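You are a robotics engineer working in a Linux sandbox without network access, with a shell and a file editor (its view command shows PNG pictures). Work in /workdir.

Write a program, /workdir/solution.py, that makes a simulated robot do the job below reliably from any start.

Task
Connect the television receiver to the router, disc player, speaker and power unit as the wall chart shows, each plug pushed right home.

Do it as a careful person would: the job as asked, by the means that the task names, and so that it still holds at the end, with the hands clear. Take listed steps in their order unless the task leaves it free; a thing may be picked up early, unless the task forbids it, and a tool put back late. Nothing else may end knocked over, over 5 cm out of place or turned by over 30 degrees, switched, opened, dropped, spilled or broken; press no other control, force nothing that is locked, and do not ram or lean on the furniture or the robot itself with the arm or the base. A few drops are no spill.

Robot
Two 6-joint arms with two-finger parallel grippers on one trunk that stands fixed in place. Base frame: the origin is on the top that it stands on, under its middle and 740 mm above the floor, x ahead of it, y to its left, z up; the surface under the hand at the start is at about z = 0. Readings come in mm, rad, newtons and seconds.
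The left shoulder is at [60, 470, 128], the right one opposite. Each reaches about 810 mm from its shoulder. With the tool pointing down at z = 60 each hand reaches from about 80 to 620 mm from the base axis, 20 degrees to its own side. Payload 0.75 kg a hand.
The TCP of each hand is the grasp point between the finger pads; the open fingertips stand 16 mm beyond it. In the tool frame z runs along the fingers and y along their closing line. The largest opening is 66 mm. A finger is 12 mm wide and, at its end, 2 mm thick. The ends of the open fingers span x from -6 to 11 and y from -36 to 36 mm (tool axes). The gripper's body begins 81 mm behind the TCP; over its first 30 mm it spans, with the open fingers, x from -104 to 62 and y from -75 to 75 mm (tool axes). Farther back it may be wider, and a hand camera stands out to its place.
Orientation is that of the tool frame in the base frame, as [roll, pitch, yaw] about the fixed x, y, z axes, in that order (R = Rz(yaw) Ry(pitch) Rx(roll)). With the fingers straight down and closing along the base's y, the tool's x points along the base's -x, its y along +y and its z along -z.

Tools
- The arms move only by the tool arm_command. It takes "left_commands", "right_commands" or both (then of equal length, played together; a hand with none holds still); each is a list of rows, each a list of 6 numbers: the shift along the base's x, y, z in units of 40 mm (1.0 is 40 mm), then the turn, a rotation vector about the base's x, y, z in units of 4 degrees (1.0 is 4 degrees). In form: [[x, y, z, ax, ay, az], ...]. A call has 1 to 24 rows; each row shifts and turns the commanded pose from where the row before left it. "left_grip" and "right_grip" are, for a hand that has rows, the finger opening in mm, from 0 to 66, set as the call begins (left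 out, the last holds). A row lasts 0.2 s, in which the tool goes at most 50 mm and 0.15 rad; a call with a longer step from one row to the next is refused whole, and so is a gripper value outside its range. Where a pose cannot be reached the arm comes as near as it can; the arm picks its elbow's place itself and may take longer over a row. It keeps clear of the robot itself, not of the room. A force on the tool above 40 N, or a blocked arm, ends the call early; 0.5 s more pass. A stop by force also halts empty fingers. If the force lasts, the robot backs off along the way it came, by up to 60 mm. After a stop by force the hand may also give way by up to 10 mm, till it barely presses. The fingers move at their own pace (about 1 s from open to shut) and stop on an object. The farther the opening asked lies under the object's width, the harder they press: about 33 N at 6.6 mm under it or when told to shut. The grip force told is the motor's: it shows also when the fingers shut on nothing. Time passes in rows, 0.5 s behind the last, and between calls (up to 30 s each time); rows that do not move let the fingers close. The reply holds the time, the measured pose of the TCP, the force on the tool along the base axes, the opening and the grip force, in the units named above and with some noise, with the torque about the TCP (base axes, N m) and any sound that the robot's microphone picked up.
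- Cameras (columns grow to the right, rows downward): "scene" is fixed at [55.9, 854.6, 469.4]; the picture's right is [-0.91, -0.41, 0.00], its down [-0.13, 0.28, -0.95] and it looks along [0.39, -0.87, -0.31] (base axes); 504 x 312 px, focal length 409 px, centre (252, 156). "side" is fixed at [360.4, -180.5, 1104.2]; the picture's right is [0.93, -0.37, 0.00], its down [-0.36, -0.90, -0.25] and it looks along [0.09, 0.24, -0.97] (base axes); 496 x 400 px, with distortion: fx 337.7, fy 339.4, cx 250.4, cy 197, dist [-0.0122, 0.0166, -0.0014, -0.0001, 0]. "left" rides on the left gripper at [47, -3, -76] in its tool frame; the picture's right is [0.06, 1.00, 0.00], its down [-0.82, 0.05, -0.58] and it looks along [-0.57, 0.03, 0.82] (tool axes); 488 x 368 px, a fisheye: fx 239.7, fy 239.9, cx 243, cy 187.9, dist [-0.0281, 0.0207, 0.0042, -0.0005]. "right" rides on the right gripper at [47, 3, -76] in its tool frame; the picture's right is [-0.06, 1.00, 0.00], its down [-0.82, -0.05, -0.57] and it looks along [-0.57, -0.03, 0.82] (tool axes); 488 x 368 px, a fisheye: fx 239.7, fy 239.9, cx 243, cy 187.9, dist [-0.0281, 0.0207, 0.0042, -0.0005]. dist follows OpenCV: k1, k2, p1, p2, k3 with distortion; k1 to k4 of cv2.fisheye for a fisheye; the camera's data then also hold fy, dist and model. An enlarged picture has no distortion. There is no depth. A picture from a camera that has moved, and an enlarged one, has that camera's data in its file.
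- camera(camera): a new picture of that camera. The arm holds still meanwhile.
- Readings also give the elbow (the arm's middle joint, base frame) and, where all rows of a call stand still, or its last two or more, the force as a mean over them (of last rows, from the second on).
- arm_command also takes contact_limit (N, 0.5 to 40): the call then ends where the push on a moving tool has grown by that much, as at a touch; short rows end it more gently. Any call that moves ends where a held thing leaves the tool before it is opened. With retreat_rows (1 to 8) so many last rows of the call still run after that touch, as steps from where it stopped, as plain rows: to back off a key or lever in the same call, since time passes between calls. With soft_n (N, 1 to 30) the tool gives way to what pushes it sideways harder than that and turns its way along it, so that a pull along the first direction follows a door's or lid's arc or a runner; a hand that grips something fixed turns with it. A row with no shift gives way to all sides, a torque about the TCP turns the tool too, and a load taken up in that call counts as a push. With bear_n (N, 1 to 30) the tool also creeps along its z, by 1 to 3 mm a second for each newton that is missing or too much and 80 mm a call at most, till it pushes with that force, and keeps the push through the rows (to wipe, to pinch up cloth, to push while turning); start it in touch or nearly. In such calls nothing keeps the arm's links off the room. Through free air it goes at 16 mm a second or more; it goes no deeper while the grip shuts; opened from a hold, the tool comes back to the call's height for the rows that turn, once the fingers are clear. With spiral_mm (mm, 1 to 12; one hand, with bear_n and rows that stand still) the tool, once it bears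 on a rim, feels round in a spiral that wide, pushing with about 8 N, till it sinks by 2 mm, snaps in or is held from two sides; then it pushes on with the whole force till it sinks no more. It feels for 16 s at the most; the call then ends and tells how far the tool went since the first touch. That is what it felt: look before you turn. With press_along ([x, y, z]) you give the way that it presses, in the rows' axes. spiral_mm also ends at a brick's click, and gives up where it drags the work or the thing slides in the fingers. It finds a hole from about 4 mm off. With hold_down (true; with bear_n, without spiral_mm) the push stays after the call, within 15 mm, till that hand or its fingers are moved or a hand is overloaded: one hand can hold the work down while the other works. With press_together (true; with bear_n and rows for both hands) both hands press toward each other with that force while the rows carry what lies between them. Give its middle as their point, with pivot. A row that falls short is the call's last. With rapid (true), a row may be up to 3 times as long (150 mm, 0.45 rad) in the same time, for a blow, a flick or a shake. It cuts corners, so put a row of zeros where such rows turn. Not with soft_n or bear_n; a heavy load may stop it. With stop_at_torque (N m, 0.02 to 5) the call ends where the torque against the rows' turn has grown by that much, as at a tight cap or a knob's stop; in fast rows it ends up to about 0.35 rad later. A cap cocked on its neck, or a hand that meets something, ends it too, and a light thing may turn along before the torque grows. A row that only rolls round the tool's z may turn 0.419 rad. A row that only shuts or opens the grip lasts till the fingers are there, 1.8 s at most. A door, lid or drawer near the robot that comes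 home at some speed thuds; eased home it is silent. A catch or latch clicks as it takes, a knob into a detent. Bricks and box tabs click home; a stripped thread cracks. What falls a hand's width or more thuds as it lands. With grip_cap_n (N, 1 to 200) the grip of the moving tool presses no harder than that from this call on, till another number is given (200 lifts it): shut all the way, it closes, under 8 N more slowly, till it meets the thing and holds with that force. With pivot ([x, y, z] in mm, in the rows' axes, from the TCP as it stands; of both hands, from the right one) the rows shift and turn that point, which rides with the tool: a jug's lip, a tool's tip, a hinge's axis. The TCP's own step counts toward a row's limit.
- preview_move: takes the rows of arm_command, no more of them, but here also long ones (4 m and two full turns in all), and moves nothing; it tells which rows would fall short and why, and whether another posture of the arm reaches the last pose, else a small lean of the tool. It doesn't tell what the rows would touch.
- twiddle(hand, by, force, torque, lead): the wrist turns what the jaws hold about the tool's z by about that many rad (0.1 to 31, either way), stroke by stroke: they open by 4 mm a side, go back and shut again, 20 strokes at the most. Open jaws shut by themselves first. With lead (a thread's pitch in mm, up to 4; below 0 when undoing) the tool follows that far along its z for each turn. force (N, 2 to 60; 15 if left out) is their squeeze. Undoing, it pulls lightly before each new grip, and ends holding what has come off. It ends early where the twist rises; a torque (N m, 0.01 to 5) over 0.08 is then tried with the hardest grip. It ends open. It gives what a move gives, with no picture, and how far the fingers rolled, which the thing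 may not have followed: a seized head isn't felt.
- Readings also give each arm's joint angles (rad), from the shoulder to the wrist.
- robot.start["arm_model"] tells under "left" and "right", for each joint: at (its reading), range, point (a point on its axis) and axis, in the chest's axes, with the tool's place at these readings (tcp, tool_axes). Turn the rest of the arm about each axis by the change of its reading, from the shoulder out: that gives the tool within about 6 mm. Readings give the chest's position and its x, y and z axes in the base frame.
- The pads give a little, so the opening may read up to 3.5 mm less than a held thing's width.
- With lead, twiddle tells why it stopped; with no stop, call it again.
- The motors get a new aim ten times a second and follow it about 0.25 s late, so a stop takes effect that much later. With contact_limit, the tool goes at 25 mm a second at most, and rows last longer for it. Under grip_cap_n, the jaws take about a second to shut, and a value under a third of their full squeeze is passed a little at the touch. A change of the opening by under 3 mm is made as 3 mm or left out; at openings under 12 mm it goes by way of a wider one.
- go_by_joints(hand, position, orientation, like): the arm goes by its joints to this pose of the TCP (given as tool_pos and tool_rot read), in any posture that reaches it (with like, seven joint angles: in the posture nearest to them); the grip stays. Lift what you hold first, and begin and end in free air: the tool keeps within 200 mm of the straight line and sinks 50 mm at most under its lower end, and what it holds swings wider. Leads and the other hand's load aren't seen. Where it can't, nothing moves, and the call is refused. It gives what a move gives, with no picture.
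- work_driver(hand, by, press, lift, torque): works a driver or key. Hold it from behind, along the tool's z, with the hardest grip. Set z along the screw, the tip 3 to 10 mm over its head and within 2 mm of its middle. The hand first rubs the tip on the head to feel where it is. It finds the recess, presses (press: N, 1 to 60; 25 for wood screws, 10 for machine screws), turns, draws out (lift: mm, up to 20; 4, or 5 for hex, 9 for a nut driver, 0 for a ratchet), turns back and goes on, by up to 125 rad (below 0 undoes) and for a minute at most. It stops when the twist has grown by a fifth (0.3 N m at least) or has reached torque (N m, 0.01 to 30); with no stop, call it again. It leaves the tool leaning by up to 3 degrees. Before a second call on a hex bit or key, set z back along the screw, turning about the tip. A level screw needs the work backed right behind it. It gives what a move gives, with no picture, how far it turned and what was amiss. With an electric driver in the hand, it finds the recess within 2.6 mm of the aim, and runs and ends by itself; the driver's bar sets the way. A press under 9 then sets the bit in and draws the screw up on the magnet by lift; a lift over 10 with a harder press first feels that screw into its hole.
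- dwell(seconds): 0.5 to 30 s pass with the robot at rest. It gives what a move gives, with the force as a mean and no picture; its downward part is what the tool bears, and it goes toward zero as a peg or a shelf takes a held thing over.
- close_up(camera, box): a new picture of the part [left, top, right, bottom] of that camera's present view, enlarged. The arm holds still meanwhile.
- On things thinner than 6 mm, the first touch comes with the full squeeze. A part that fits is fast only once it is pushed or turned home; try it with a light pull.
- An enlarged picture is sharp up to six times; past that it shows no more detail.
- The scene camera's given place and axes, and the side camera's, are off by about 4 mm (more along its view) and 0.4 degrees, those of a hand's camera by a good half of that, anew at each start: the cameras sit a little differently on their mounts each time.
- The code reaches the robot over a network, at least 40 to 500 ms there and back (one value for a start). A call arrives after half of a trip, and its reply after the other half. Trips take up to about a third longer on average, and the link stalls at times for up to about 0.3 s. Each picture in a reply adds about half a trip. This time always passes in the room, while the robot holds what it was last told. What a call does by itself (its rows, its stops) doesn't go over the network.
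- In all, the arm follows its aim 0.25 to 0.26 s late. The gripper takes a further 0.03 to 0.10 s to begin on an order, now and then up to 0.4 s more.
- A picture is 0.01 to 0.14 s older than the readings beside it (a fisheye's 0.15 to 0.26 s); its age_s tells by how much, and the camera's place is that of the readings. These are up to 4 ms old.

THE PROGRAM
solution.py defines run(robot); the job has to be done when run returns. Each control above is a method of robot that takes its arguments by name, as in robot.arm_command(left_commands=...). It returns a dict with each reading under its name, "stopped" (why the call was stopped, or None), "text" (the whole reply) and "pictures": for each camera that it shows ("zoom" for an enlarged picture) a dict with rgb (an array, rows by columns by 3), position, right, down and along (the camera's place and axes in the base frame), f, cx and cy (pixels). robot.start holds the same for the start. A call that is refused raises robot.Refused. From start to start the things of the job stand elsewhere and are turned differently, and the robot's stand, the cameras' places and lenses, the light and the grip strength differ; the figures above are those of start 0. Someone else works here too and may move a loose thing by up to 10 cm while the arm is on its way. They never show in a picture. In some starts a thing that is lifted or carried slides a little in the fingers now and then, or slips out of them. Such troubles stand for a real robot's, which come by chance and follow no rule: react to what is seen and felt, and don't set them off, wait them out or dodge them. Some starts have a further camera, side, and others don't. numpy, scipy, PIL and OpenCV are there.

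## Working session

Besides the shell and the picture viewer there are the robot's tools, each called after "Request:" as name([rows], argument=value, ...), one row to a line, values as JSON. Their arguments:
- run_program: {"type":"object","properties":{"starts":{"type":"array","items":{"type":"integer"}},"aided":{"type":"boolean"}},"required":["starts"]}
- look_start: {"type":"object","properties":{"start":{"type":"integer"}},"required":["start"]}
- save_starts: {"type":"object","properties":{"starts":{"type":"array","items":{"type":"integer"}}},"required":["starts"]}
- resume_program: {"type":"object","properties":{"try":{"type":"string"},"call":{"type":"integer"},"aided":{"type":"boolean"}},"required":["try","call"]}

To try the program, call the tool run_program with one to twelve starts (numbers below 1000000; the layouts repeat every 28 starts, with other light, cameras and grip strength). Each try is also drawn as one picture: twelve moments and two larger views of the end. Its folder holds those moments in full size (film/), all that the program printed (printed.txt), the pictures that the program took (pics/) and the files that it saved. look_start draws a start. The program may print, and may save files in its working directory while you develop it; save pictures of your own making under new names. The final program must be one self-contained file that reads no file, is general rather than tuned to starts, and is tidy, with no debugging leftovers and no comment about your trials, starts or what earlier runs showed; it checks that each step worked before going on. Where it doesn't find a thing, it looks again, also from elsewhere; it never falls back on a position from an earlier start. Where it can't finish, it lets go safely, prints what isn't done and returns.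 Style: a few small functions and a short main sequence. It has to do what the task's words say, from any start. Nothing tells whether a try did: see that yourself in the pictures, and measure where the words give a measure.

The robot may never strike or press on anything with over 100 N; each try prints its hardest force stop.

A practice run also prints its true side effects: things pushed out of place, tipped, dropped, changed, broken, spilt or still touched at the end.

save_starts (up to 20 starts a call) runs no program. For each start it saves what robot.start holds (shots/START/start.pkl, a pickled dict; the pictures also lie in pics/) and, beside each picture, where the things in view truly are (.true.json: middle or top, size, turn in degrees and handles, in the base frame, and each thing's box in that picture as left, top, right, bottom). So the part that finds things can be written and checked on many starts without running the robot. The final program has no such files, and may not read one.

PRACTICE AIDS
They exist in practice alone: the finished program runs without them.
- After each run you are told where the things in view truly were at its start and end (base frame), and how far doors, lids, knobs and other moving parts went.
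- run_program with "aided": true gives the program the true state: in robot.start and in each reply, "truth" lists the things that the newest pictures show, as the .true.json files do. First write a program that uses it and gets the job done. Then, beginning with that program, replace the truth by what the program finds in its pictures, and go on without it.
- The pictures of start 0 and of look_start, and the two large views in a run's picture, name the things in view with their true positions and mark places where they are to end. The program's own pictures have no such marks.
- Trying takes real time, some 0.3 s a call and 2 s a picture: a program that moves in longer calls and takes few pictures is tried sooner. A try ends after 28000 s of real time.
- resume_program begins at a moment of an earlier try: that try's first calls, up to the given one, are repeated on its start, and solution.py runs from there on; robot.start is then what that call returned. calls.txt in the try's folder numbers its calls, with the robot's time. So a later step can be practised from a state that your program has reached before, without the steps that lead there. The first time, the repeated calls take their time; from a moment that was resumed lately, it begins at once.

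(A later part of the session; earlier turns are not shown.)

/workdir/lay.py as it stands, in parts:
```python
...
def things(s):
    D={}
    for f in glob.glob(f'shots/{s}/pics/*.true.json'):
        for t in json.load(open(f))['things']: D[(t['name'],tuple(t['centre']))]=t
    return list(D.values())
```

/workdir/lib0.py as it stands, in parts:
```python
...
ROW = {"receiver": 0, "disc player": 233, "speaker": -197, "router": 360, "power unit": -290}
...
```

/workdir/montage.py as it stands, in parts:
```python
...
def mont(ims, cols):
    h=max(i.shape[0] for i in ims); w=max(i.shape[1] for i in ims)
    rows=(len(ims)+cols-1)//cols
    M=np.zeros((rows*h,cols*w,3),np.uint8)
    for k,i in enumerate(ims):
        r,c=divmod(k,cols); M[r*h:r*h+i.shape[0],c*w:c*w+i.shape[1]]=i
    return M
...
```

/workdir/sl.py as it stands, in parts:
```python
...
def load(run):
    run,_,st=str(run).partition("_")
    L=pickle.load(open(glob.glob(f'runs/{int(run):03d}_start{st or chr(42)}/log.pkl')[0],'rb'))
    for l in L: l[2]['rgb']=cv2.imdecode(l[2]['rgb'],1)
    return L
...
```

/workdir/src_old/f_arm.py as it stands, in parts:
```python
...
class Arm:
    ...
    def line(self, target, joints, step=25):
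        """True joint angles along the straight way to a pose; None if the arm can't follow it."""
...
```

```bash
cd /workdir; cat src/h_plan.py src/i_hand.py src/j_job.py dbg.py
```

```text
# ---------------------------------------------------------------- planning

TIPS = np.array([(x, y, 16) for x in (-6, 6) for y in (-20, 20)], float)
GRIPPER = np.vstack([       # points on the fingers and the gripper's body, in the tool's frame
    *(TIPS * [1 + 4 * part, 1 + 2 * part, 1] - [0, 0, 97 * part] for part in np.linspace(0, 1, 8)),
    list(itertools.product(np.linspace(-104, 62, 20), np.linspace(-75, 75, 7), (-81, -111)))])
HOVER = shift(-22, 0, -52)              # from a grasp to where the camera looks at it
SIGHT = np.array([-0.17, 0, 0.985])     # its line of sight from there, in the tool's frame


def grasp_pose(lead, plug, lean, flip=0):
    """The tool's pose round a plug's body, with the fingertips just above its underside."""
    sin, cos = np.sin(np.radians(lean)), np.cos(np.radians(lean))
    return (shift(*middle(plug)) @ turn("z", heading(plug) + flip)
            @ tool_pose(-1.5 - 10 * sin, 0, 16 * cos + 6 * abs(sin) + 1.2 - lead.height / 2, 0, lean))


def short_of(tool, distance):
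    return tool @ shift(*-distance * SIGHT)


def lifted(room, tool, held):
    """The tool's pose that has a plug just taken above the others and clear of the devices."""
    plug = short_of(tool, 45) @ held
    limit = min(room.front(name)[0, 3] for name in DEVICES) - 55
    return shift(min(0, limit - plug[0, 3]), 0, 80 - plug[2, 3]) @ plug @ inv(held)


def at_socket(room, lead, socket, held, depth, aside=0, rise=0):
    """The tool's pose that puts the held plug's tip at a depth in a socket."""
    return room.socket(*socket) @ shift(depth - lead.tip, aside, rise) @ inv(held)


def on_table(lead, held, place):
    """The tool's pose that lays the held plug down at a place (x, y), pointing at the devices."""
    tool = shift(*place) @ inv(held)
    lowest = apply(tool, np.vstack([TIPS, apply(held, np.vstack(lead.parts))]))[:, 2].min()
    return shift(z=1.5 - lowest) @ tool


def workable(arm, poses, bend=6):
    """Whether the arm can go through these poses, off the devices and with its wrist bent."""
    path = arm.route(poses, 35)
    return (path is not None and path[:, 4].min() > np.radians(bend) and path[:, 2].max() < 2.8
            and (path > arm.limits[:, 0] + 0.1).all() and (path < arm.limits[:, 1] - 0.1).all()
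            and all(arm.room.clear(apply(arm.forward(joints)[0], GRIPPER)) for joints in path))


def nearest_first(arms, y):
    return sorted(arms, key=lambda arm: -y * arm.outward)


def next_pair(room, plugs, sockets):
    """Which plug to take next, and to which socket, so that it doesn't pass over its fellow."""
    def distance(pair):
        return norm(gap(pair[0], room.socket(*pair[1]))[:2])

    if len(plugs) < 2:
        return min(itertools.product(plugs, sockets), key=distance)
    pairs = list(zip(plugs, sorted(sockets, key=lambda socket: -room.socket(*socket)[1, 3])))
    (left, left_socket), (right, right_socket) = pairs
    if room.socket(*right_socket)[1, 3] > left[1, 3] - 40:
        return pairs[0]
    if room.socket(*left_socket)[1, 3] < right[1, 3] + 40:
        return pairs[1]
    return min(pairs, key=distance)


def plan_insertion(arms, lead, plug, socket):
    """An arm and a lean with which the plug can be taken and pushed home, or None."""
    room = arms[0].room
    for bend, arm, lean in itertools.product(
            (12, 6), nearest_first(arms, room.socket(*socket)[1, 3]), (40, 34, 27, 20, 45)):
        tool = grasp_pose(lead, plug, lean)
        held = inv(tool) @ plug
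        if workable(arm, [shift(z=60) @ tool @ HOVER, tool @ HOVER, tool, lifted(room, tool, held),
                          at_socket(room, lead, socket, held, -50, 0, 60),
                          at_socket(room, lead, socket, held, -22),
                          at_socket(room, lead, socket, held, lead.tip)], bend):
            return arm, lean
    return None


def spare_places(room, socket):
    """Places on the table from which a plug is easily brought to its socket, the best first."""
    x, y = room.socket(*socket)[:2, 3]
    x, y = min(x - 100, 370), np.clip(y, -230, 230)
    return [(x - back, y + aside) for back in (0, 35, 70) for aside in (0, 25, -25, 50, -50, 75, -75)]


def plan_relay(arms, lead, plug, socket):
    """An arm, a lean and a flip with which the plug can be laid in a better place."""
    room = arms[0].room
    for arm, lean, flip in itertools.product(
            nearest_first(arms, plug[1, 3]), (20, 0, 35, -15, 45), (0, 180)):
        tool = grasp_pose(lead, plug, lean, flip)
        held = inv(tool) @ plug
        if workable(arm, [shift(z=60) @ tool @ HOVER, tool @ HOVER, tool, lifted(room, tool, held),
                          on_table(lead, held, spare_places(room, socket)[0])]):
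            return arm, lean, flip
    raise Trouble(f"there is no way to grip the {lead.name} plug")

# ---------------------------------------------------------------- taking a plug and laying it down

def choose_grasp(arm, lead, view, plug, tool):
    """Fits a grasp between what lies round a plug.

    Gives the tool's pose, the opening, whether the grasp is fit for pushing the plug home,
    and whether a cord lies over the plug's front.
    """
    to_camera = inv(arm.room.camera(arm, view))
    others = clutter(view) * (1 - lead.silhouette(view, to_camera @ plug))

    def gaps(pose, xs):
        aside, along = np.meshgrid(np.arange(0, 14.5, 0.5), xs)
        sides = [np.stack([along, side * (lead.width / 2 + aside), 0 * along + 14], -1) for side in (1, -1)]
        taken = [np.nan_to_num(view.sample(others, apply(to_camera @ pose, side))).sum(0) > 1.5 for side in sides]
        return np.array([aside[0, lane.argmax()] if lane.any() else 18 for lane in taken])

    options = []
    for along, merit in ((0, 9), (-3, 8), (2, 7), (-6, 6), (9, 1), (-18, 0)):
        pose = shift(*along * plug[:3, 0]) @ tool
        free = gaps(pose, np.arange(-9, 12))
        good = free.min() >= 5 and merit > 1
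        options.append((min(free.min(), 8) + 0.1 * merit + 10 * good, pose, free, good))
    _, pose, free, good = max(options, key=lambda option: option[0])
    DEBUG("  gaps", [o[2].tolist() for o in options], "ahead", gaps(pose, np.arange(-32, -9)))
    covered = gaps(pose, np.arange(-32, -9)).min() < 2
    left, right = np.clip(free / 2 - 1, 1.5, 8)
    pose = shift(z=3 if free.min() < 4 else 0) @ pose @ shift(0, (left - right) / 2)
    return pose, lead.width + left + right, good, covered


def grip_plug(arm, lead, plug, lean, flip=0):
    """Looks at a plug from nearby and grips it.

    Gives its pose in the tool's frame, whether it can be pushed home so, and whether it is covered.
    """
    hover = grasp_pose(lead, plug, lean, flip) @ HOVER
    arm.move(*raised(arm), shift(z=60) @ hover, grip=40)
    arm.move(hover, step=15)
    view = arm.view(middle(plug), 160)
    plug = see_plug(arm, lead, view, plug, [4, 4, 1.5, 0.05, 0.05, 0.07])
    if plug is None:
        raise Trouble(f"the {lead.name} plug isn't where it was seen")
    tool, opening, good, covered = choose_grasp(arm, lead, view, plug, grasp_pose(lead, plug, lean, flip))
    way = tool[:3, :3] @ SIGHT
    arm.move(short_of(tool, 55), step=12, grip=opening)
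    arm.move(short_of(tool, 28), step=8)
    for _ in range(3):
        arm.creep(short_of(tool, 20), way, run_up=5)
        if norm(np.cross(gap(arm.pose, tool)[:3], way)) < 1:
            break
    arm.creep(tool, way, force=0)
    held = inv(arm.pose) @ plug
    held[1, 3] -= middle(held)[1]
    DEBUG("  down", SHOW(inv(tool) @ arm.pose), arm.reply[arm.side + "_ft_force"])
    arm.grip(0)
    DEBUG("  gripped", arm.opening, "good" if good else "POOR", "COVERED" if covered else "")
    if not (lead.width - 3.6 if good else 2) < arm.opening < lead.width + 0.5:
        arm.grip(opening)
        arm.move(short_of(arm.pose, 55), step=10)
        raise Trouble(f"the fingers haven't got the {lead.name} plug alone")
    return held, good, covered


def lift(arm, held, covered):
    """Lifts a gripped plug, after drawing it out from under any cord."""
    if covered:
        arm.move(shift(z=7) @ arm.pose @ held @ shift(-45) @ inv(held), step=6)
    target = lifted(arm.room, arm.pose, held)
    arm.move(short_of(arm.pose, 45), target, step=10)


def let_go(arm, lead):
    arm.grip(lead.width + 12)
    arm.move(shift(-15, 0, 50) @ arm.pose, step=10)


def lay_down(arm, lead, socket, held):
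    """Lays the held plug on a free part of the table before its socket."""
    places = spare_places(arm.room, socket)
    laid = on_table(lead, held, places[0])
    arm.move(shift(0, 0, 70) @ laid @ shift(-40, 0, 0), step=18)
    view = arm.view()
    LOG("table", lead.name, view)
    taken, to_camera = clutter(view), inv(arm.room.camera(arm, view))
    patch = np.stack([*np.meshgrid(np.arange(-45, 20, 2), np.arange(-30, 31, 2)), np.full((31, 33), 3)], -1)
    costs = [np.nan_to_num(view.sample(taken, apply(to_camera @ shift(*place), patch)), nan=0.1).mean()
             + 0.001 * rank for rank, place in enumerate(places)]
    DEBUG("  places", np.round(costs, 2))
    for rank in np.argsort(costs):
        laid = on_table(lead, held, places[rank])
        if workable(arm, [shift(z=50) @ laid, laid], 4):
            break
    arm.move(shift(z=50) @ laid, step=15)
    arm.move(shift(z=12) @ laid, step=10)
    arm.move(laid, step=4, free=False)
    let_go(arm, lead)


# ---------------------------------------------------------------- pushing a plug home

def tip_error(arm, lead, socket, held):
    """Where the held plug's tip is in the socket's frame."""
    return apply(inv(arm.room.socket(*socket)) @ arm.pose @ held, [lead.tip, 0, 0])


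def line_up(arm, lead, socket, held):
    """Brings the plug's tip right before the socket; gives the plug's pose in the tool's frame."""
    def before(distance, aside=0, rise=0):
        return at_socket(arm.room, lead, socket, held, -distance, aside * arm.outward, rise)

    for distance, aside, slack in ((50, 22, 20), (60, -22, 50), (90, 45, 100)):
        arm.move(before(distance, aside, 60), step=18)
        if see_device(arm, socket, slack):
            break
    else:
        raise Trouble(f"the {socket[0]} isn't seen")
    held = see_held(arm, lead, held)
    if not workable(arm, [before(22), before(-lead.tip)], 4):
        raise Trouble(f"the {lead.name} plug sits badly in the fingers")
    way = arm.room.socket(*socket)[:3, 0]
    arm.move(before(30, 0, 30), before(22), step=10)
    arm.creep(before(12), way, run_up=5)
    held = see_held(arm, lead, held)
    see_device(arm, socket)
    for count in range(6):
        arm.creep(before(3), way, run_up=5)
        DEBUG("  creep", tip_error(arm, lead, socket, held).round(1))
        if count and norm(tip_error(arm, lead, socket, held)[1:]) < 0.6:
            break
    return held


def push(arm, lead, socket, held):
    """Pushes in short steps, harder where the plug resists; gives the depth and whether it snapped."""
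    room, way = arm.room, arm.room.socket(*socket)[:3, 0]
    force, rise, snapped, depth = 0, 0, False, tip_error(arm, lead, socket, held)[0]
    while not snapped and force <= (30 if depth > 2 else 12) and depth < lead.tip + 55:
        try:
            arm.creep(at_socket(room, lead, socket, held, depth + 2.5, 0, rise), way, force=force)
        except Trouble:
            force = np.inf
        snapped, error = arm.heard("snap"), tip_error(arm, lead, socket, held)
        DEBUG("  push", force, error.round(1), arm.reply[arm.side + "_ft_force"], "SNAP" * snapped)
        gain, depth, rise = error[0] - depth, error[0], np.clip(rise - 0.6 * error[2], -2.5, 2.5)
        force = force + 3 if gain < 1.2 else max(force - 2, 0) if gain > 3.5 else force
    arm.relax()
    if depth > lead.tip + 2.5:
        room.slide(socket[0], depth - lead.tip)
    return depth, snapped


def insert(arm, lead, socket, held):
    """Pushes the held plug into its socket and lets go of it; tells whether it snapped home."""
    for _ in range(3):
        held = line_up(arm, lead, socket, held)
        depth, snapped = push(arm, lead, socket, held)
        if snapped or depth > 4:
            let_go(arm, lead)
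            return snapped
        arm.move(arm.pose @ held @ shift(-25) @ inv(held), step=6)
    raise Trouble(f"the {lead.name} plug doesn't go into the {socket[0]}")


def make_sure(arm, lead, socket, snapped):
    """Looks whether a plug is right home, and pushes it again where it isn't."""
    for _ in range(3):
        out = standing_out(arm, lead, socket)
        DEBUG("  standing out", out)
        if out is None or out < (2.5 if snapped else 0.6):
            return out is not None
        held, _, _ = grip_plug(arm, lead, arm.room.socket(*socket) @ shift(-out), 40)
        _, snapped = push(arm, lead, socket, held)
        let_go(arm, lead)
    return False

# ---------------------------------------------------------------- the job

WIRING = {      # as the wall chart has it
    "network": [("receiver", "NETWORK"), ("router", "NETWORK")],
    "video": [("receiver", "VIDEO IN"), ("disc player", "VIDEO OUT")],
    "audio": [("receiver", "AUDIO OUT"), ("speaker", "AUDIO IN")],
    "power": [("receiver", "POWER"), ("power unit", "POWER")],
}


def place_plug(arms, lead, done):
    """Takes one loose plug of a lead to its socket, or else to a better place on the table."""
    sockets = WIRING[lead.name]
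    plugs = find_plugs(arms, lead, sockets, done)
    plug, socket = next_pair(arms[0].room, plugs, [socket for socket in sockets if socket not in done])
    direct = plan_insertion(arms, lead, plug, socket)
    arm, *grasp = direct or plan_relay(arms, lead, plug, socket)
    DEBUG(" PLAN", lead.name, socket, arm.side, grasp, plug[:2, 3].round(), round(heading(plug)))
    make_way(arms, arm)
    held, good, covered = grip_plug(arm, lead, plug, *grasp)
    try:
        lift(arm, held, covered)
        if not (direct and good):
            DEBUG("relay", lead.name, "crowded" if direct else "reach")
            return lay_down(arm, lead, socket, held)
        snapped = insert(arm, lead, socket, held)
    except Trouble:
        if arm.opening > 2 and arm.reply[arm.side + "_grasp_force"] > 5:
            arm.move(lifted(arm.room, arm.pose, held), step=10)
            lay_down(arm, lead, socket, held)
        raise
    if make_sure(arm, lead, socket, snapped):
        done.append(socket)


def connect(arms, lead, done):
    """Works on a lead till both of its plugs are home, or it has been tried often enough."""
    for _ in range(8):
        if len(done) < len(WIRING[lead.name]):
            try:
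                place_plug(arms, lead, done)
            except Trouble as trouble:
                print("trying again:", trouble)


def run(robot):
    room = Room()
    arms = [Arm(robot, side, room) for side in ("left", "right")]
    done = {name: [] for name in WIRING}
    find_devices(arms)
    for name in WIRING:
        connect(arms, Lead(name), done[name])
    for arm in arms:
        park(arm)
    for name, sockets in WIRING.items():
        for device, label in sockets:
            if (device, label) not in done[name]:
                print(f"not done: the {name} plug isn't home in {label} of the {device}")


import pickle, time
np.set_printoptions(suppress=True, linewidth=200, precision=2)
STATE = {'truth': None, 'log': [], 'lines': [], 'calls': 0, 'things': {}}
def DEBUG(*a):
    line = ' '.join(map(str, a)); STATE['lines'].append(f"{STATE['calls']:4d} {line}")
    if not line.startswith(' '): print0(line)
print0 = print
def print(*a): DEBUG(*a)
def SHOW(T): return np.round(gap(np.eye(4), T) * [1, 1, 1, 57.3, 57.3, 57.3], 1)
def LOG(tag, name, view, *more):
    lens = dict(view.lens); lens['rgb'] = cv2.imencode('.jpg', lens['rgb'], [1, 96])[1]
    STATE['log'].append((tag, name, lens, STATE['calls'], *more))
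def TRUE(lead, pose):
    ts = [t for t in STATE['truth'] or [] if t['name'] == lead.name + ' plug']
    if not ts: return ''
    c = apply(pose, [lead.tip / 2 - 20, 0, 0])
    t = min(ts, key=lambda t: norm(np.array(t['centre']) - c))
    return f"| true-est {np.round(np.array(t['centre']) - c, 1)} yaw {(t['yaw'] + 90 - heading(pose) + 180) % 360 - 180:.0f} tilt {t['tilt']} vs {np.degrees(np.arccos(pose[2, 0])):.0f} at {t['centre']} {t.get('foot_top_z')}"
class Proxy:
    def __init__(self, robot): self.robot = robot; self.start = robot.start
    def __getattr__(self, name):
        f = getattr(self.robot, name)
        if not callable(f) or isinstance(f, type): return f
        def call(**k):
            r = f(**k); STATE['calls'] += 1
            t = r.get('truth')
            if t is not None: STATE['truth'] = t['things'] if isinstance(t, dict) else t
            for l in r['text'].split('\n'):
                if l.startswith('heard') and 'snap' not in l or 'short' in l or 'stopped' in l: DEBUG('!', l[:200])
            return r
        return call
run0 = run
def run(robot):
    t = time.process_time()
    try: run0(Proxy(robot))
    finally:
        print0('calls', STATE['calls'], 'cpu', round(time.process_time() - t))
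        pickle.dump(STATE['log'], open('log.pkl', 'wb')); open('trace.txt', 'w').write('\n'.join(STATE['lines']) + '\n')
```

View /workdir/start0/pics/000_scene.png

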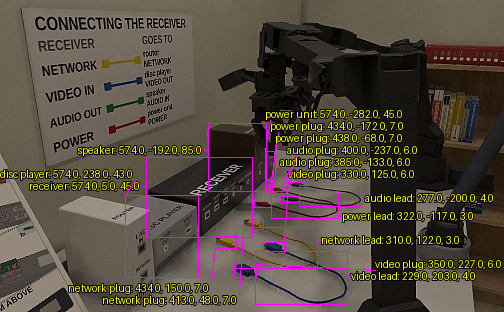

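View /workdir/start0/pics/000_side.png

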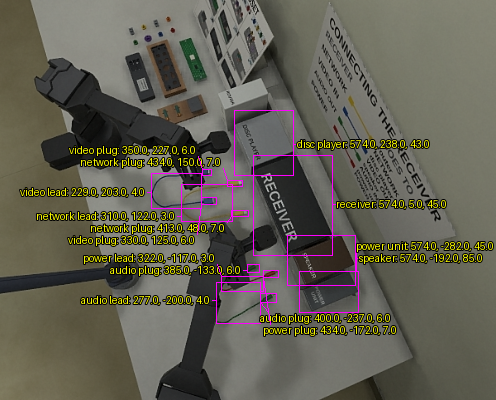

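```bash
cd /workdir; ls runs; ls runs/018_start0 runs/018_start0/film; cat tr.sh sl.py montage.py; ls shots shots/0; nproc; free -g
```

```text
002_start1
004_start0
005_start0
006_start1
006_start2
006_start3
006_start4
006_start5
006_start6
007_start3
008_start3
009_start1
010_start3
011_start4
012_start1
013_start1
014_start1
015_start1
015_start29
016_start1
017_start1
018_start0
018_start1
runs/018_start0:
calls.txt
film
film.png
log.pkl
pics
printed.txt
solution.py
trace.txt

runs/018_start0/film:
00_0s.png
01_41s.png
02_63s.png
03_100s.png
04_145s.png
05_203s.png
06_252s.png
07_350s.png
08_483s.png
09_634s.png
10_705s.png
11_790s.png
# tr.sh RUN START from to [grep -v pattern]
f=$(ls -d runs/$(printf %03d $1)_start$2)/trace.txt
awk -v a=$3 -v b=$4 '$1>=a && $1<=b' $f | grep -v -E "${5:-^$}" | sed -e 's/  */ /g' -e 's/\[ /[/g' -e 's/ \]/]/g' | cut -c1-${W:-150}
"""sl.py RUN from to [tags]: montage of logged pictures"""
import sys,glob,pickle
from lib0 import *
print=print0
from montage import mont
def load(run):
    run,_,st=str(run).partition("_")
    L=pickle.load(open(glob.glob(f'runs/{int(run):03d}_start{st or chr(42)}/log.pkl')[0],'rb'))
    for l in L: l[2]['rgb']=cv2.imdecode(l[2]['rgb'],1)
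    return L
def draw(l,pose=None,size=330):
    v=View(l[2]); im=(255*(l[2]['rgb'][:,:,::-1]/255.)**.7).astype(np.uint8).copy()
    pose=(l[4] if len(l)>4 else None) if pose is None else pose
    if l[0] in('plug','held'): pts=Lead(l[1]).outline(pose)[0]
    elif l[0]=='front': pts=Front(l[1]).points[::2]
    else: pts=None
    if pts is not None:
        for u,w in v.project(apply(pose,pts)):
            if 0<=u<im.shape[1]-1 and 0<=w<im.shape[0]-1: im[int(round(w)),int(round(u))]=(255,0,255)
    im=np.ascontiguousarray(im[::-1,::-1]); im=cv2.resize(im,(size,size*im.shape[0]//im.shape[1]),interpolation=cv2.INTER_AREA)
    cv2.putText(im,f'{l[3]} {l[0]}',(3,16),0,.55,(0,255,255),2); return im
if __name__=='__main__':
    L=load(sys.argv[1]); a,b=int(sys.argv[2]),int(sys.argv[3]); tags=sys.argv[4:]
    ims=[draw(l) for l in L if a<=l[3]<=b and (not tags or l[0] in tags)]
    cv2.imwrite('v/a.png',mont(ims[:16],4))
import pickle, numpy as np, cv2, sys
def mont(ims, cols):
    h=max(i.shape[0] for i in ims); w=max(i.shape[1] for i in ims)
    rows=(len(ims)+cols-1)//cols
    M=np.zeros((rows*h,cols*w,3),np.uint8)
    for k,i in enumerate(ims):
        r,c=divmod(k,cols); M[r*h:r*h+i.shape[0],c*w:c*w+i.shape[1]]=i
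    return M
if __name__=='__main__':
    for cam in ['scene','side','left']:
        for part in range(2):
            ims=[]
            for s in range(part*14,part*14+14):
                st=pickle.load(open(f'shots/{s}/start.pkl','rb'))
                if cam in st['pictures']:
                    im=st['pictures'][cam]['rgb'][:,:,::-1].copy()
                    cv2.putText(im,str(s),(5,25),0,1,(0,255,255),2)
                    ims.append(im)
            cv2.imwrite(f'v/m_{cam}{part}.png',mont(ims,4))
shots:
0
1
10
11
12
13
14
15
16
17
18
19
2
20
21
22
23
24
25
26
27
3
4
5
6
7
8
9

shots/0:
pics
start.pkl
2
               total        used        free      shared  buff/cache   available
Mem:               3           0           3           0           0           3
Swap:              0           0           0
```

View /workdir/runs/018_start0/film.png

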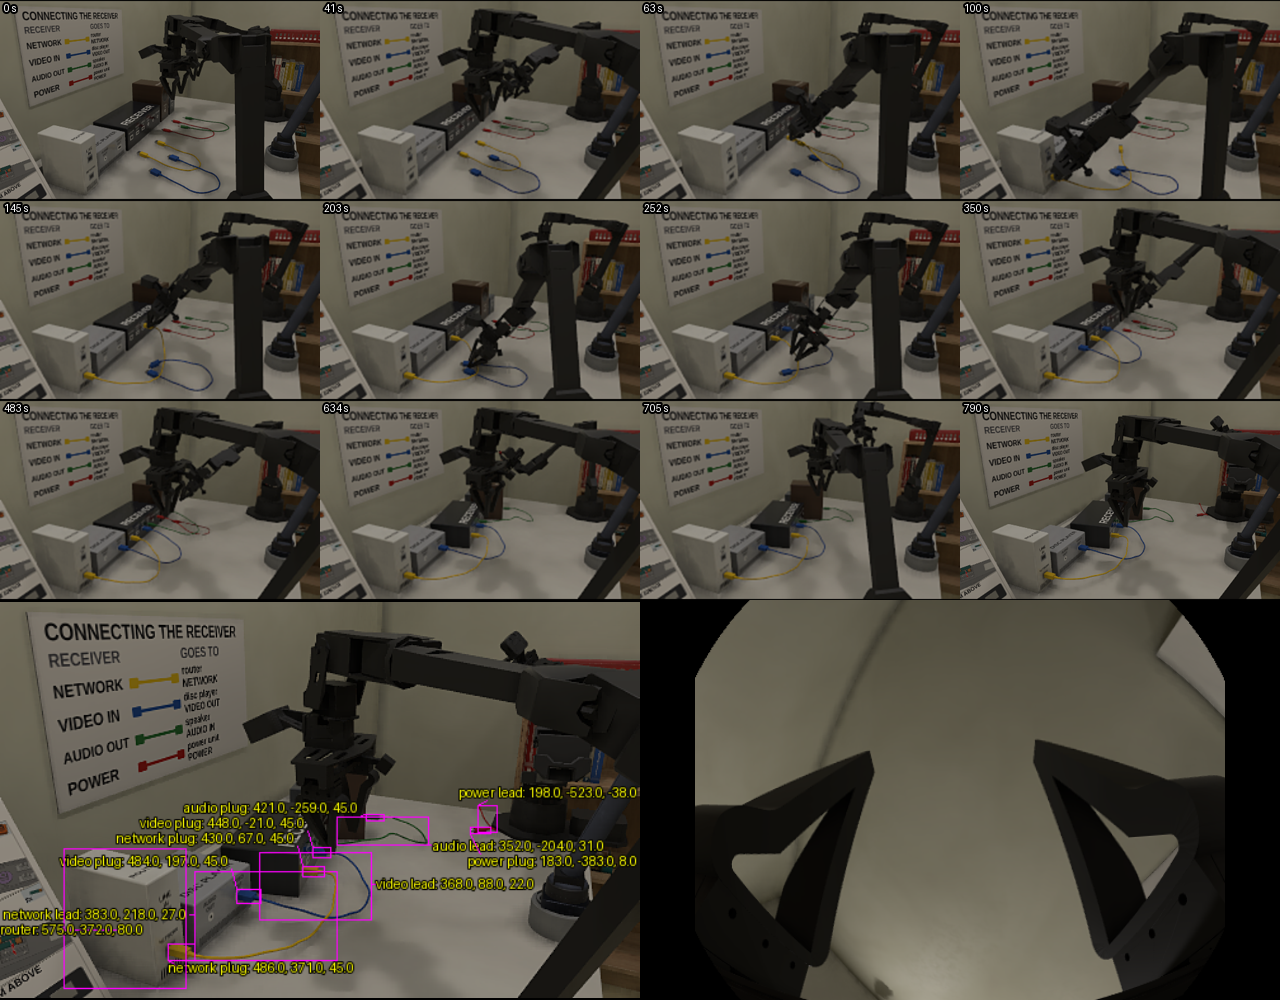

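```bash
cd /workdir; cat lay.py | head -40; ls v | head -80; ls shots/0/pics; cat shots/0/pics/*side.true.json | head -c 1500
```

```text
import json,glob,numpy as np
import matplotlib; matplotlib.use('Agg')
import matplotlib.pyplot as plt
def things(s):
    D={}
    for f in glob.glob(f'shots/{s}/pics/*.true.json'):
        for t in json.load(open(f))['things']: D[(t['name'],tuple(t['centre']))]=t
    return list(D.values())
a.png
m_left0.png
m_left1.png
m_scene0.png
m_scene1.png
m_side0.png
m_side1.png
000_left.json
000_left.png
000_left.true.json
000_right.json
000_right.png
000_right.true.json
000_scene.json
000_scene.png
000_scene.true.json
000_side.json
000_side.png
000_side.true.json
{"time_s": 0.0, "things": [{"name": "network lead", "centre": [310.0, 122.0, 3.0], "corners": [[244.0, 108.0, 2.0], [389.0, 53.0, 7.0], [410.0, 155.0, 7.0], [261.0, 168.0, 2.0]], "top_z": 7.0, "box": [181, 184, 232, 221]}, {"name": "network plug", "centre": [434.0, 150.0, 7.0], "size": [14.0, 13.0, 53.0], "yaw": -102.0, "tilt": 90, "foot_top_z": [0.0, 13.0], "box": [227, 180, 242, 186]}, {"name": "network plug", "centre": [413.0, 48.0, 7.0], "size": [14.0, 13.0, 53.0], "yaw": -102.0, "tilt": 90, "foot_top_z": [0.0, 13.0], "box": [231, 210, 248, 216]}, {"name": "video lead", "centre": [229.0, 203.0, 4.0], "corners": [[166.0, 181.0, 3.0], [308.0, 130.0, 6.0], [329.0, 233.0, 6.0], [193.0, 257.0, 2.0]], "top_z": 6.0, "box": [151, 173, 201, 208]}, {"name": "video plug", "centre": [350.0, 227.0, 6.0], "size": [20.0, 12.0, 49.0], "yaw": -104.0, "tilt": 90, "foot_top_z": [0.0, 12.0], "box": [202, 169, 211, 175]}, {"name": "video plug", "centre": [330.0, 125.0, 6.0], "size": [20.0, 12.0, 49.0], "yaw": -104.0, "tilt": 89, "foot_top_z": [0.0, 12.0], "box": [201, 197, 216, 204]}, {"name": "audio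 lead", "centre": [277.0, -200.0, 4.0], "corners": [[222.0, -167.0, 5.0], [233.0, -250.0, 2.0], [375.0, -240.0, 6.0], [360.0, -136.0, 6.0]], "top_z": 6.0, "box": [216, 282, 260, 323]}, {"name": "audio plug", "centre": [385.0, -133.0, 6.0], "size": [12.0, 12.0, 54.0], "yaw": -84.0, "tilt": 90, "foot_top_z": [-1.0, 13.0], "box": [247, 264, 259, 272]}, {"name": "audio plug", "centre": [400.0, -237.0,
```

```bash
cd /workdir; cat > layplot.py <<'EOF'
from lay import *
from scipy.interpolate import CubicSpline
col={'network':'gold','video':'b','audio':'g','power':'r'}
fig,axs=plt.subplots(7,4,figsize=(20,19))
for s,ax in zip(range(28),axs.ravel()):
    T=things(s)
    rec=[t for t in T if t['name']=='receiver'][0]
    x0=rec['centre'][0]-75; y0=rec['centre'][1]
    for t in T:
        n=t['name']
        if n in('receiver','router','disc player','speaker','power unit'):
            w={'receiver':280,'router':62,'disc player':160,'speaker':88,'power unit':66}[n]
            c=t['centre']; ax.plot([-(c[1]-w/2),-(c[1]+w/2)],[c[0]-75]*2,'k',lw=3)
    for k in col:
        P=[t for t in T if t['name']==k+' plug']
        ends=[]
        for t in P:
            a=np.radians(t['yaw']+90); d=np.array([np.cos(a),np.sin(a)]); c=np.array(t['centre'][:2])
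            ax.plot([-(c-25*d)[1],-(c+25*d)[1]],[(c-25*d)[0],(c+25*d)[0]],col[k],lw=6)
            ends.append((c-25*d,d))
        if len(ends)==2:
            (p,d),(q,e)=ends; d=(d+e)/2; n=(q-p)/2; m=(p+q)/2
            th=np.linspace(0,np.pi,20)
            pts=np.vstack([p,[m-110*d-n*np.cos(a)-d*50*np.sin(a) for a in th],q])
            ax.plot(-pts[:,1],pts[:,0],col[k],lw=2)
    for k,ys in {'network':(112,360),'video':(22,193),'audio':(-22,-197),'power':(-112,-290)}.items():
        for y in ys: ax.plot(-(y0+y),x0+8,'s',color=col[k],ms=7)
    ax.set_xlim(-430,480); ax.set_ylim(30,530); ax.set_aspect('equal'); ax.set_title(f'{s} x0={x0} y0={y0}',fontsize=11,pad=1); ax.grid(alpha=.3)
plt.tight_layout(pad=.3); plt.savefig('v/lay.png',dpi=80)
EOF
python layplot.py
```

```text
Traceback (most recent call last):
  File "/workdir/layplot.py", line 1, in <module>
    from lay import *
  File "/workdir/lay.py", line 2, in <module>
    import matplotlib; matplotlib.use('Agg')
    ^^^^^^^^^^^^^^^^^
ModuleNotFoundError: No module named 'matplotlib'
```

View /workdir/v/lay.png

```text
The path /workdir/v/lay.png does not exist. Please provide a valid path.
```

```bash
cd /workdir; cat > layplot.py <<'EOF'
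import json,glob,numpy as np,cv2
from montage import mont
def things(s):
    D={}
    for f in glob.glob(f'shots/{s}/pics/*.true.json'):
        for t in json.load(open(f))['things']: D[(t['name'],tuple(t['centre']))]=t
    return list(D.values())
col={'network':(0,190,220),'video':(255,80,0),'audio':(0,160,0),'power':(0,0,230)}
S=.42
def P(x,y): return (int((440-y)*S),int((540-x)*S))
def draw(T,title=''):
    im=np.full((int(490*S),int(920*S),3),255,np.uint8)
    rec=[t for t in T if t['name']=='receiver'][0]
    x0=rec['centre'][0]-75; y0=rec['centre'][1]
    for x in (100,200,300,400): cv2.line(im,P(x,500),P(x,-500),(225,)*3)
    cv2.line(im,P(0,0),P(600,0),(225,)*3)
    for t in T:
        n=t['name']
        if n in('receiver','router','disc player','speaker','power unit'):
            w={'receiver':280,'router':62,'disc player':160,'speaker':88,'power unit':66}[n]
            c=t['centre']; cv2.line(im,P(c[0]-75,c[1]-w/2),P(c[0]-75,c[1]+w/2),(0,0,0),2)
    for k in col:
        ends=[]
        for t in [t for t in T if t['name']==k+' plug']:
            a=np.radians(t['yaw']+90); d=np.array([np.cos(a),np.sin(a)]); c=np.array(t['centre'][:2])
            cv2.line(im,P(*(c-23*d)),P(*(c+20*d)),col[k],5,cv2.LINE_AA); ends.append((c-25*d,d))
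        if len(ends)==2:
            (p,d),(q,e)=ends; d=(d+e)/2; n=(q-p)/2; m=(p+q)/2
            pts=np.vstack([p,[m-110*d-n*np.cos(a)-d*50*np.sin(a) for a in np.linspace(0,np.pi,20)],q])
            cv2.polylines(im,[np.array([P(*p) for p in pts])],False,col[k],1,cv2.LINE_AA)
    for k,ys in {'network':(112,360),'video':(22,193),'audio':(-22,-197),'power':(-112,-290)}.items():
        for y in ys: cv2.circle(im,P(x0+12,y0+y),4,col[k],-1)
    cv2.putText(im,f'{title} x0={x0:.0f} y0={y0:.0f}',(3,im.shape[0]-5),0,.45,(0,0,0),1); cv2.rectangle(im,(0,0),im.shape[1::-1],(0,0,0))
    return im
if __name__=='__main__': cv2.imwrite('v/lay.png',mont([draw(things(s),s) for s in range(28)],4))
EOF
python layplot.py
```

```text
Traceback (most recent call last):
  File "/workdir/layplot.py", line 35, in <module>
    if __name__=='__main__': cv2.imwrite('v/lay.png',mont([draw(things(s),s) for s in range(28)],4))
                                                           ~~~~^^^^^^^^^^^^^
  File "/workdir/layplot.py", line 13, in draw
    rec=[t for t in T if t['name']=='receiver'][0]
        ~~~~~~~~~~~~~~~~~~~~~~~~~~~~~~~~~~~~~~~^^^
IndexError: list index out of range
```

View /workdir/v/lay.png

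```text
The path /workdir/v/lay.png does not exist. Please provide a valid path.
```

```bash
cd /workdir; python - <<'EOF'
import re
s=open('layplot.py').read()
s=s.replace("""    rec=[t for t in T if t['name']=='receiver'][0]
    x0=rec['centre'][0]-75; y0=rec['centre'][1]""","""    ROW={"receiver": 0, "disc player": 233, "speaker": -197, "router": 360, "power unit": -290}
    rec=[t for n in ROW for t in T if t['name']==n][0]
    x0=rec['centre'][0]-75; y0=rec['centre'][1]-ROW[rec['name']]""")
open('layplot.py','w').write(s)
EOF
python layplot.py
```

```text
(no output)
```

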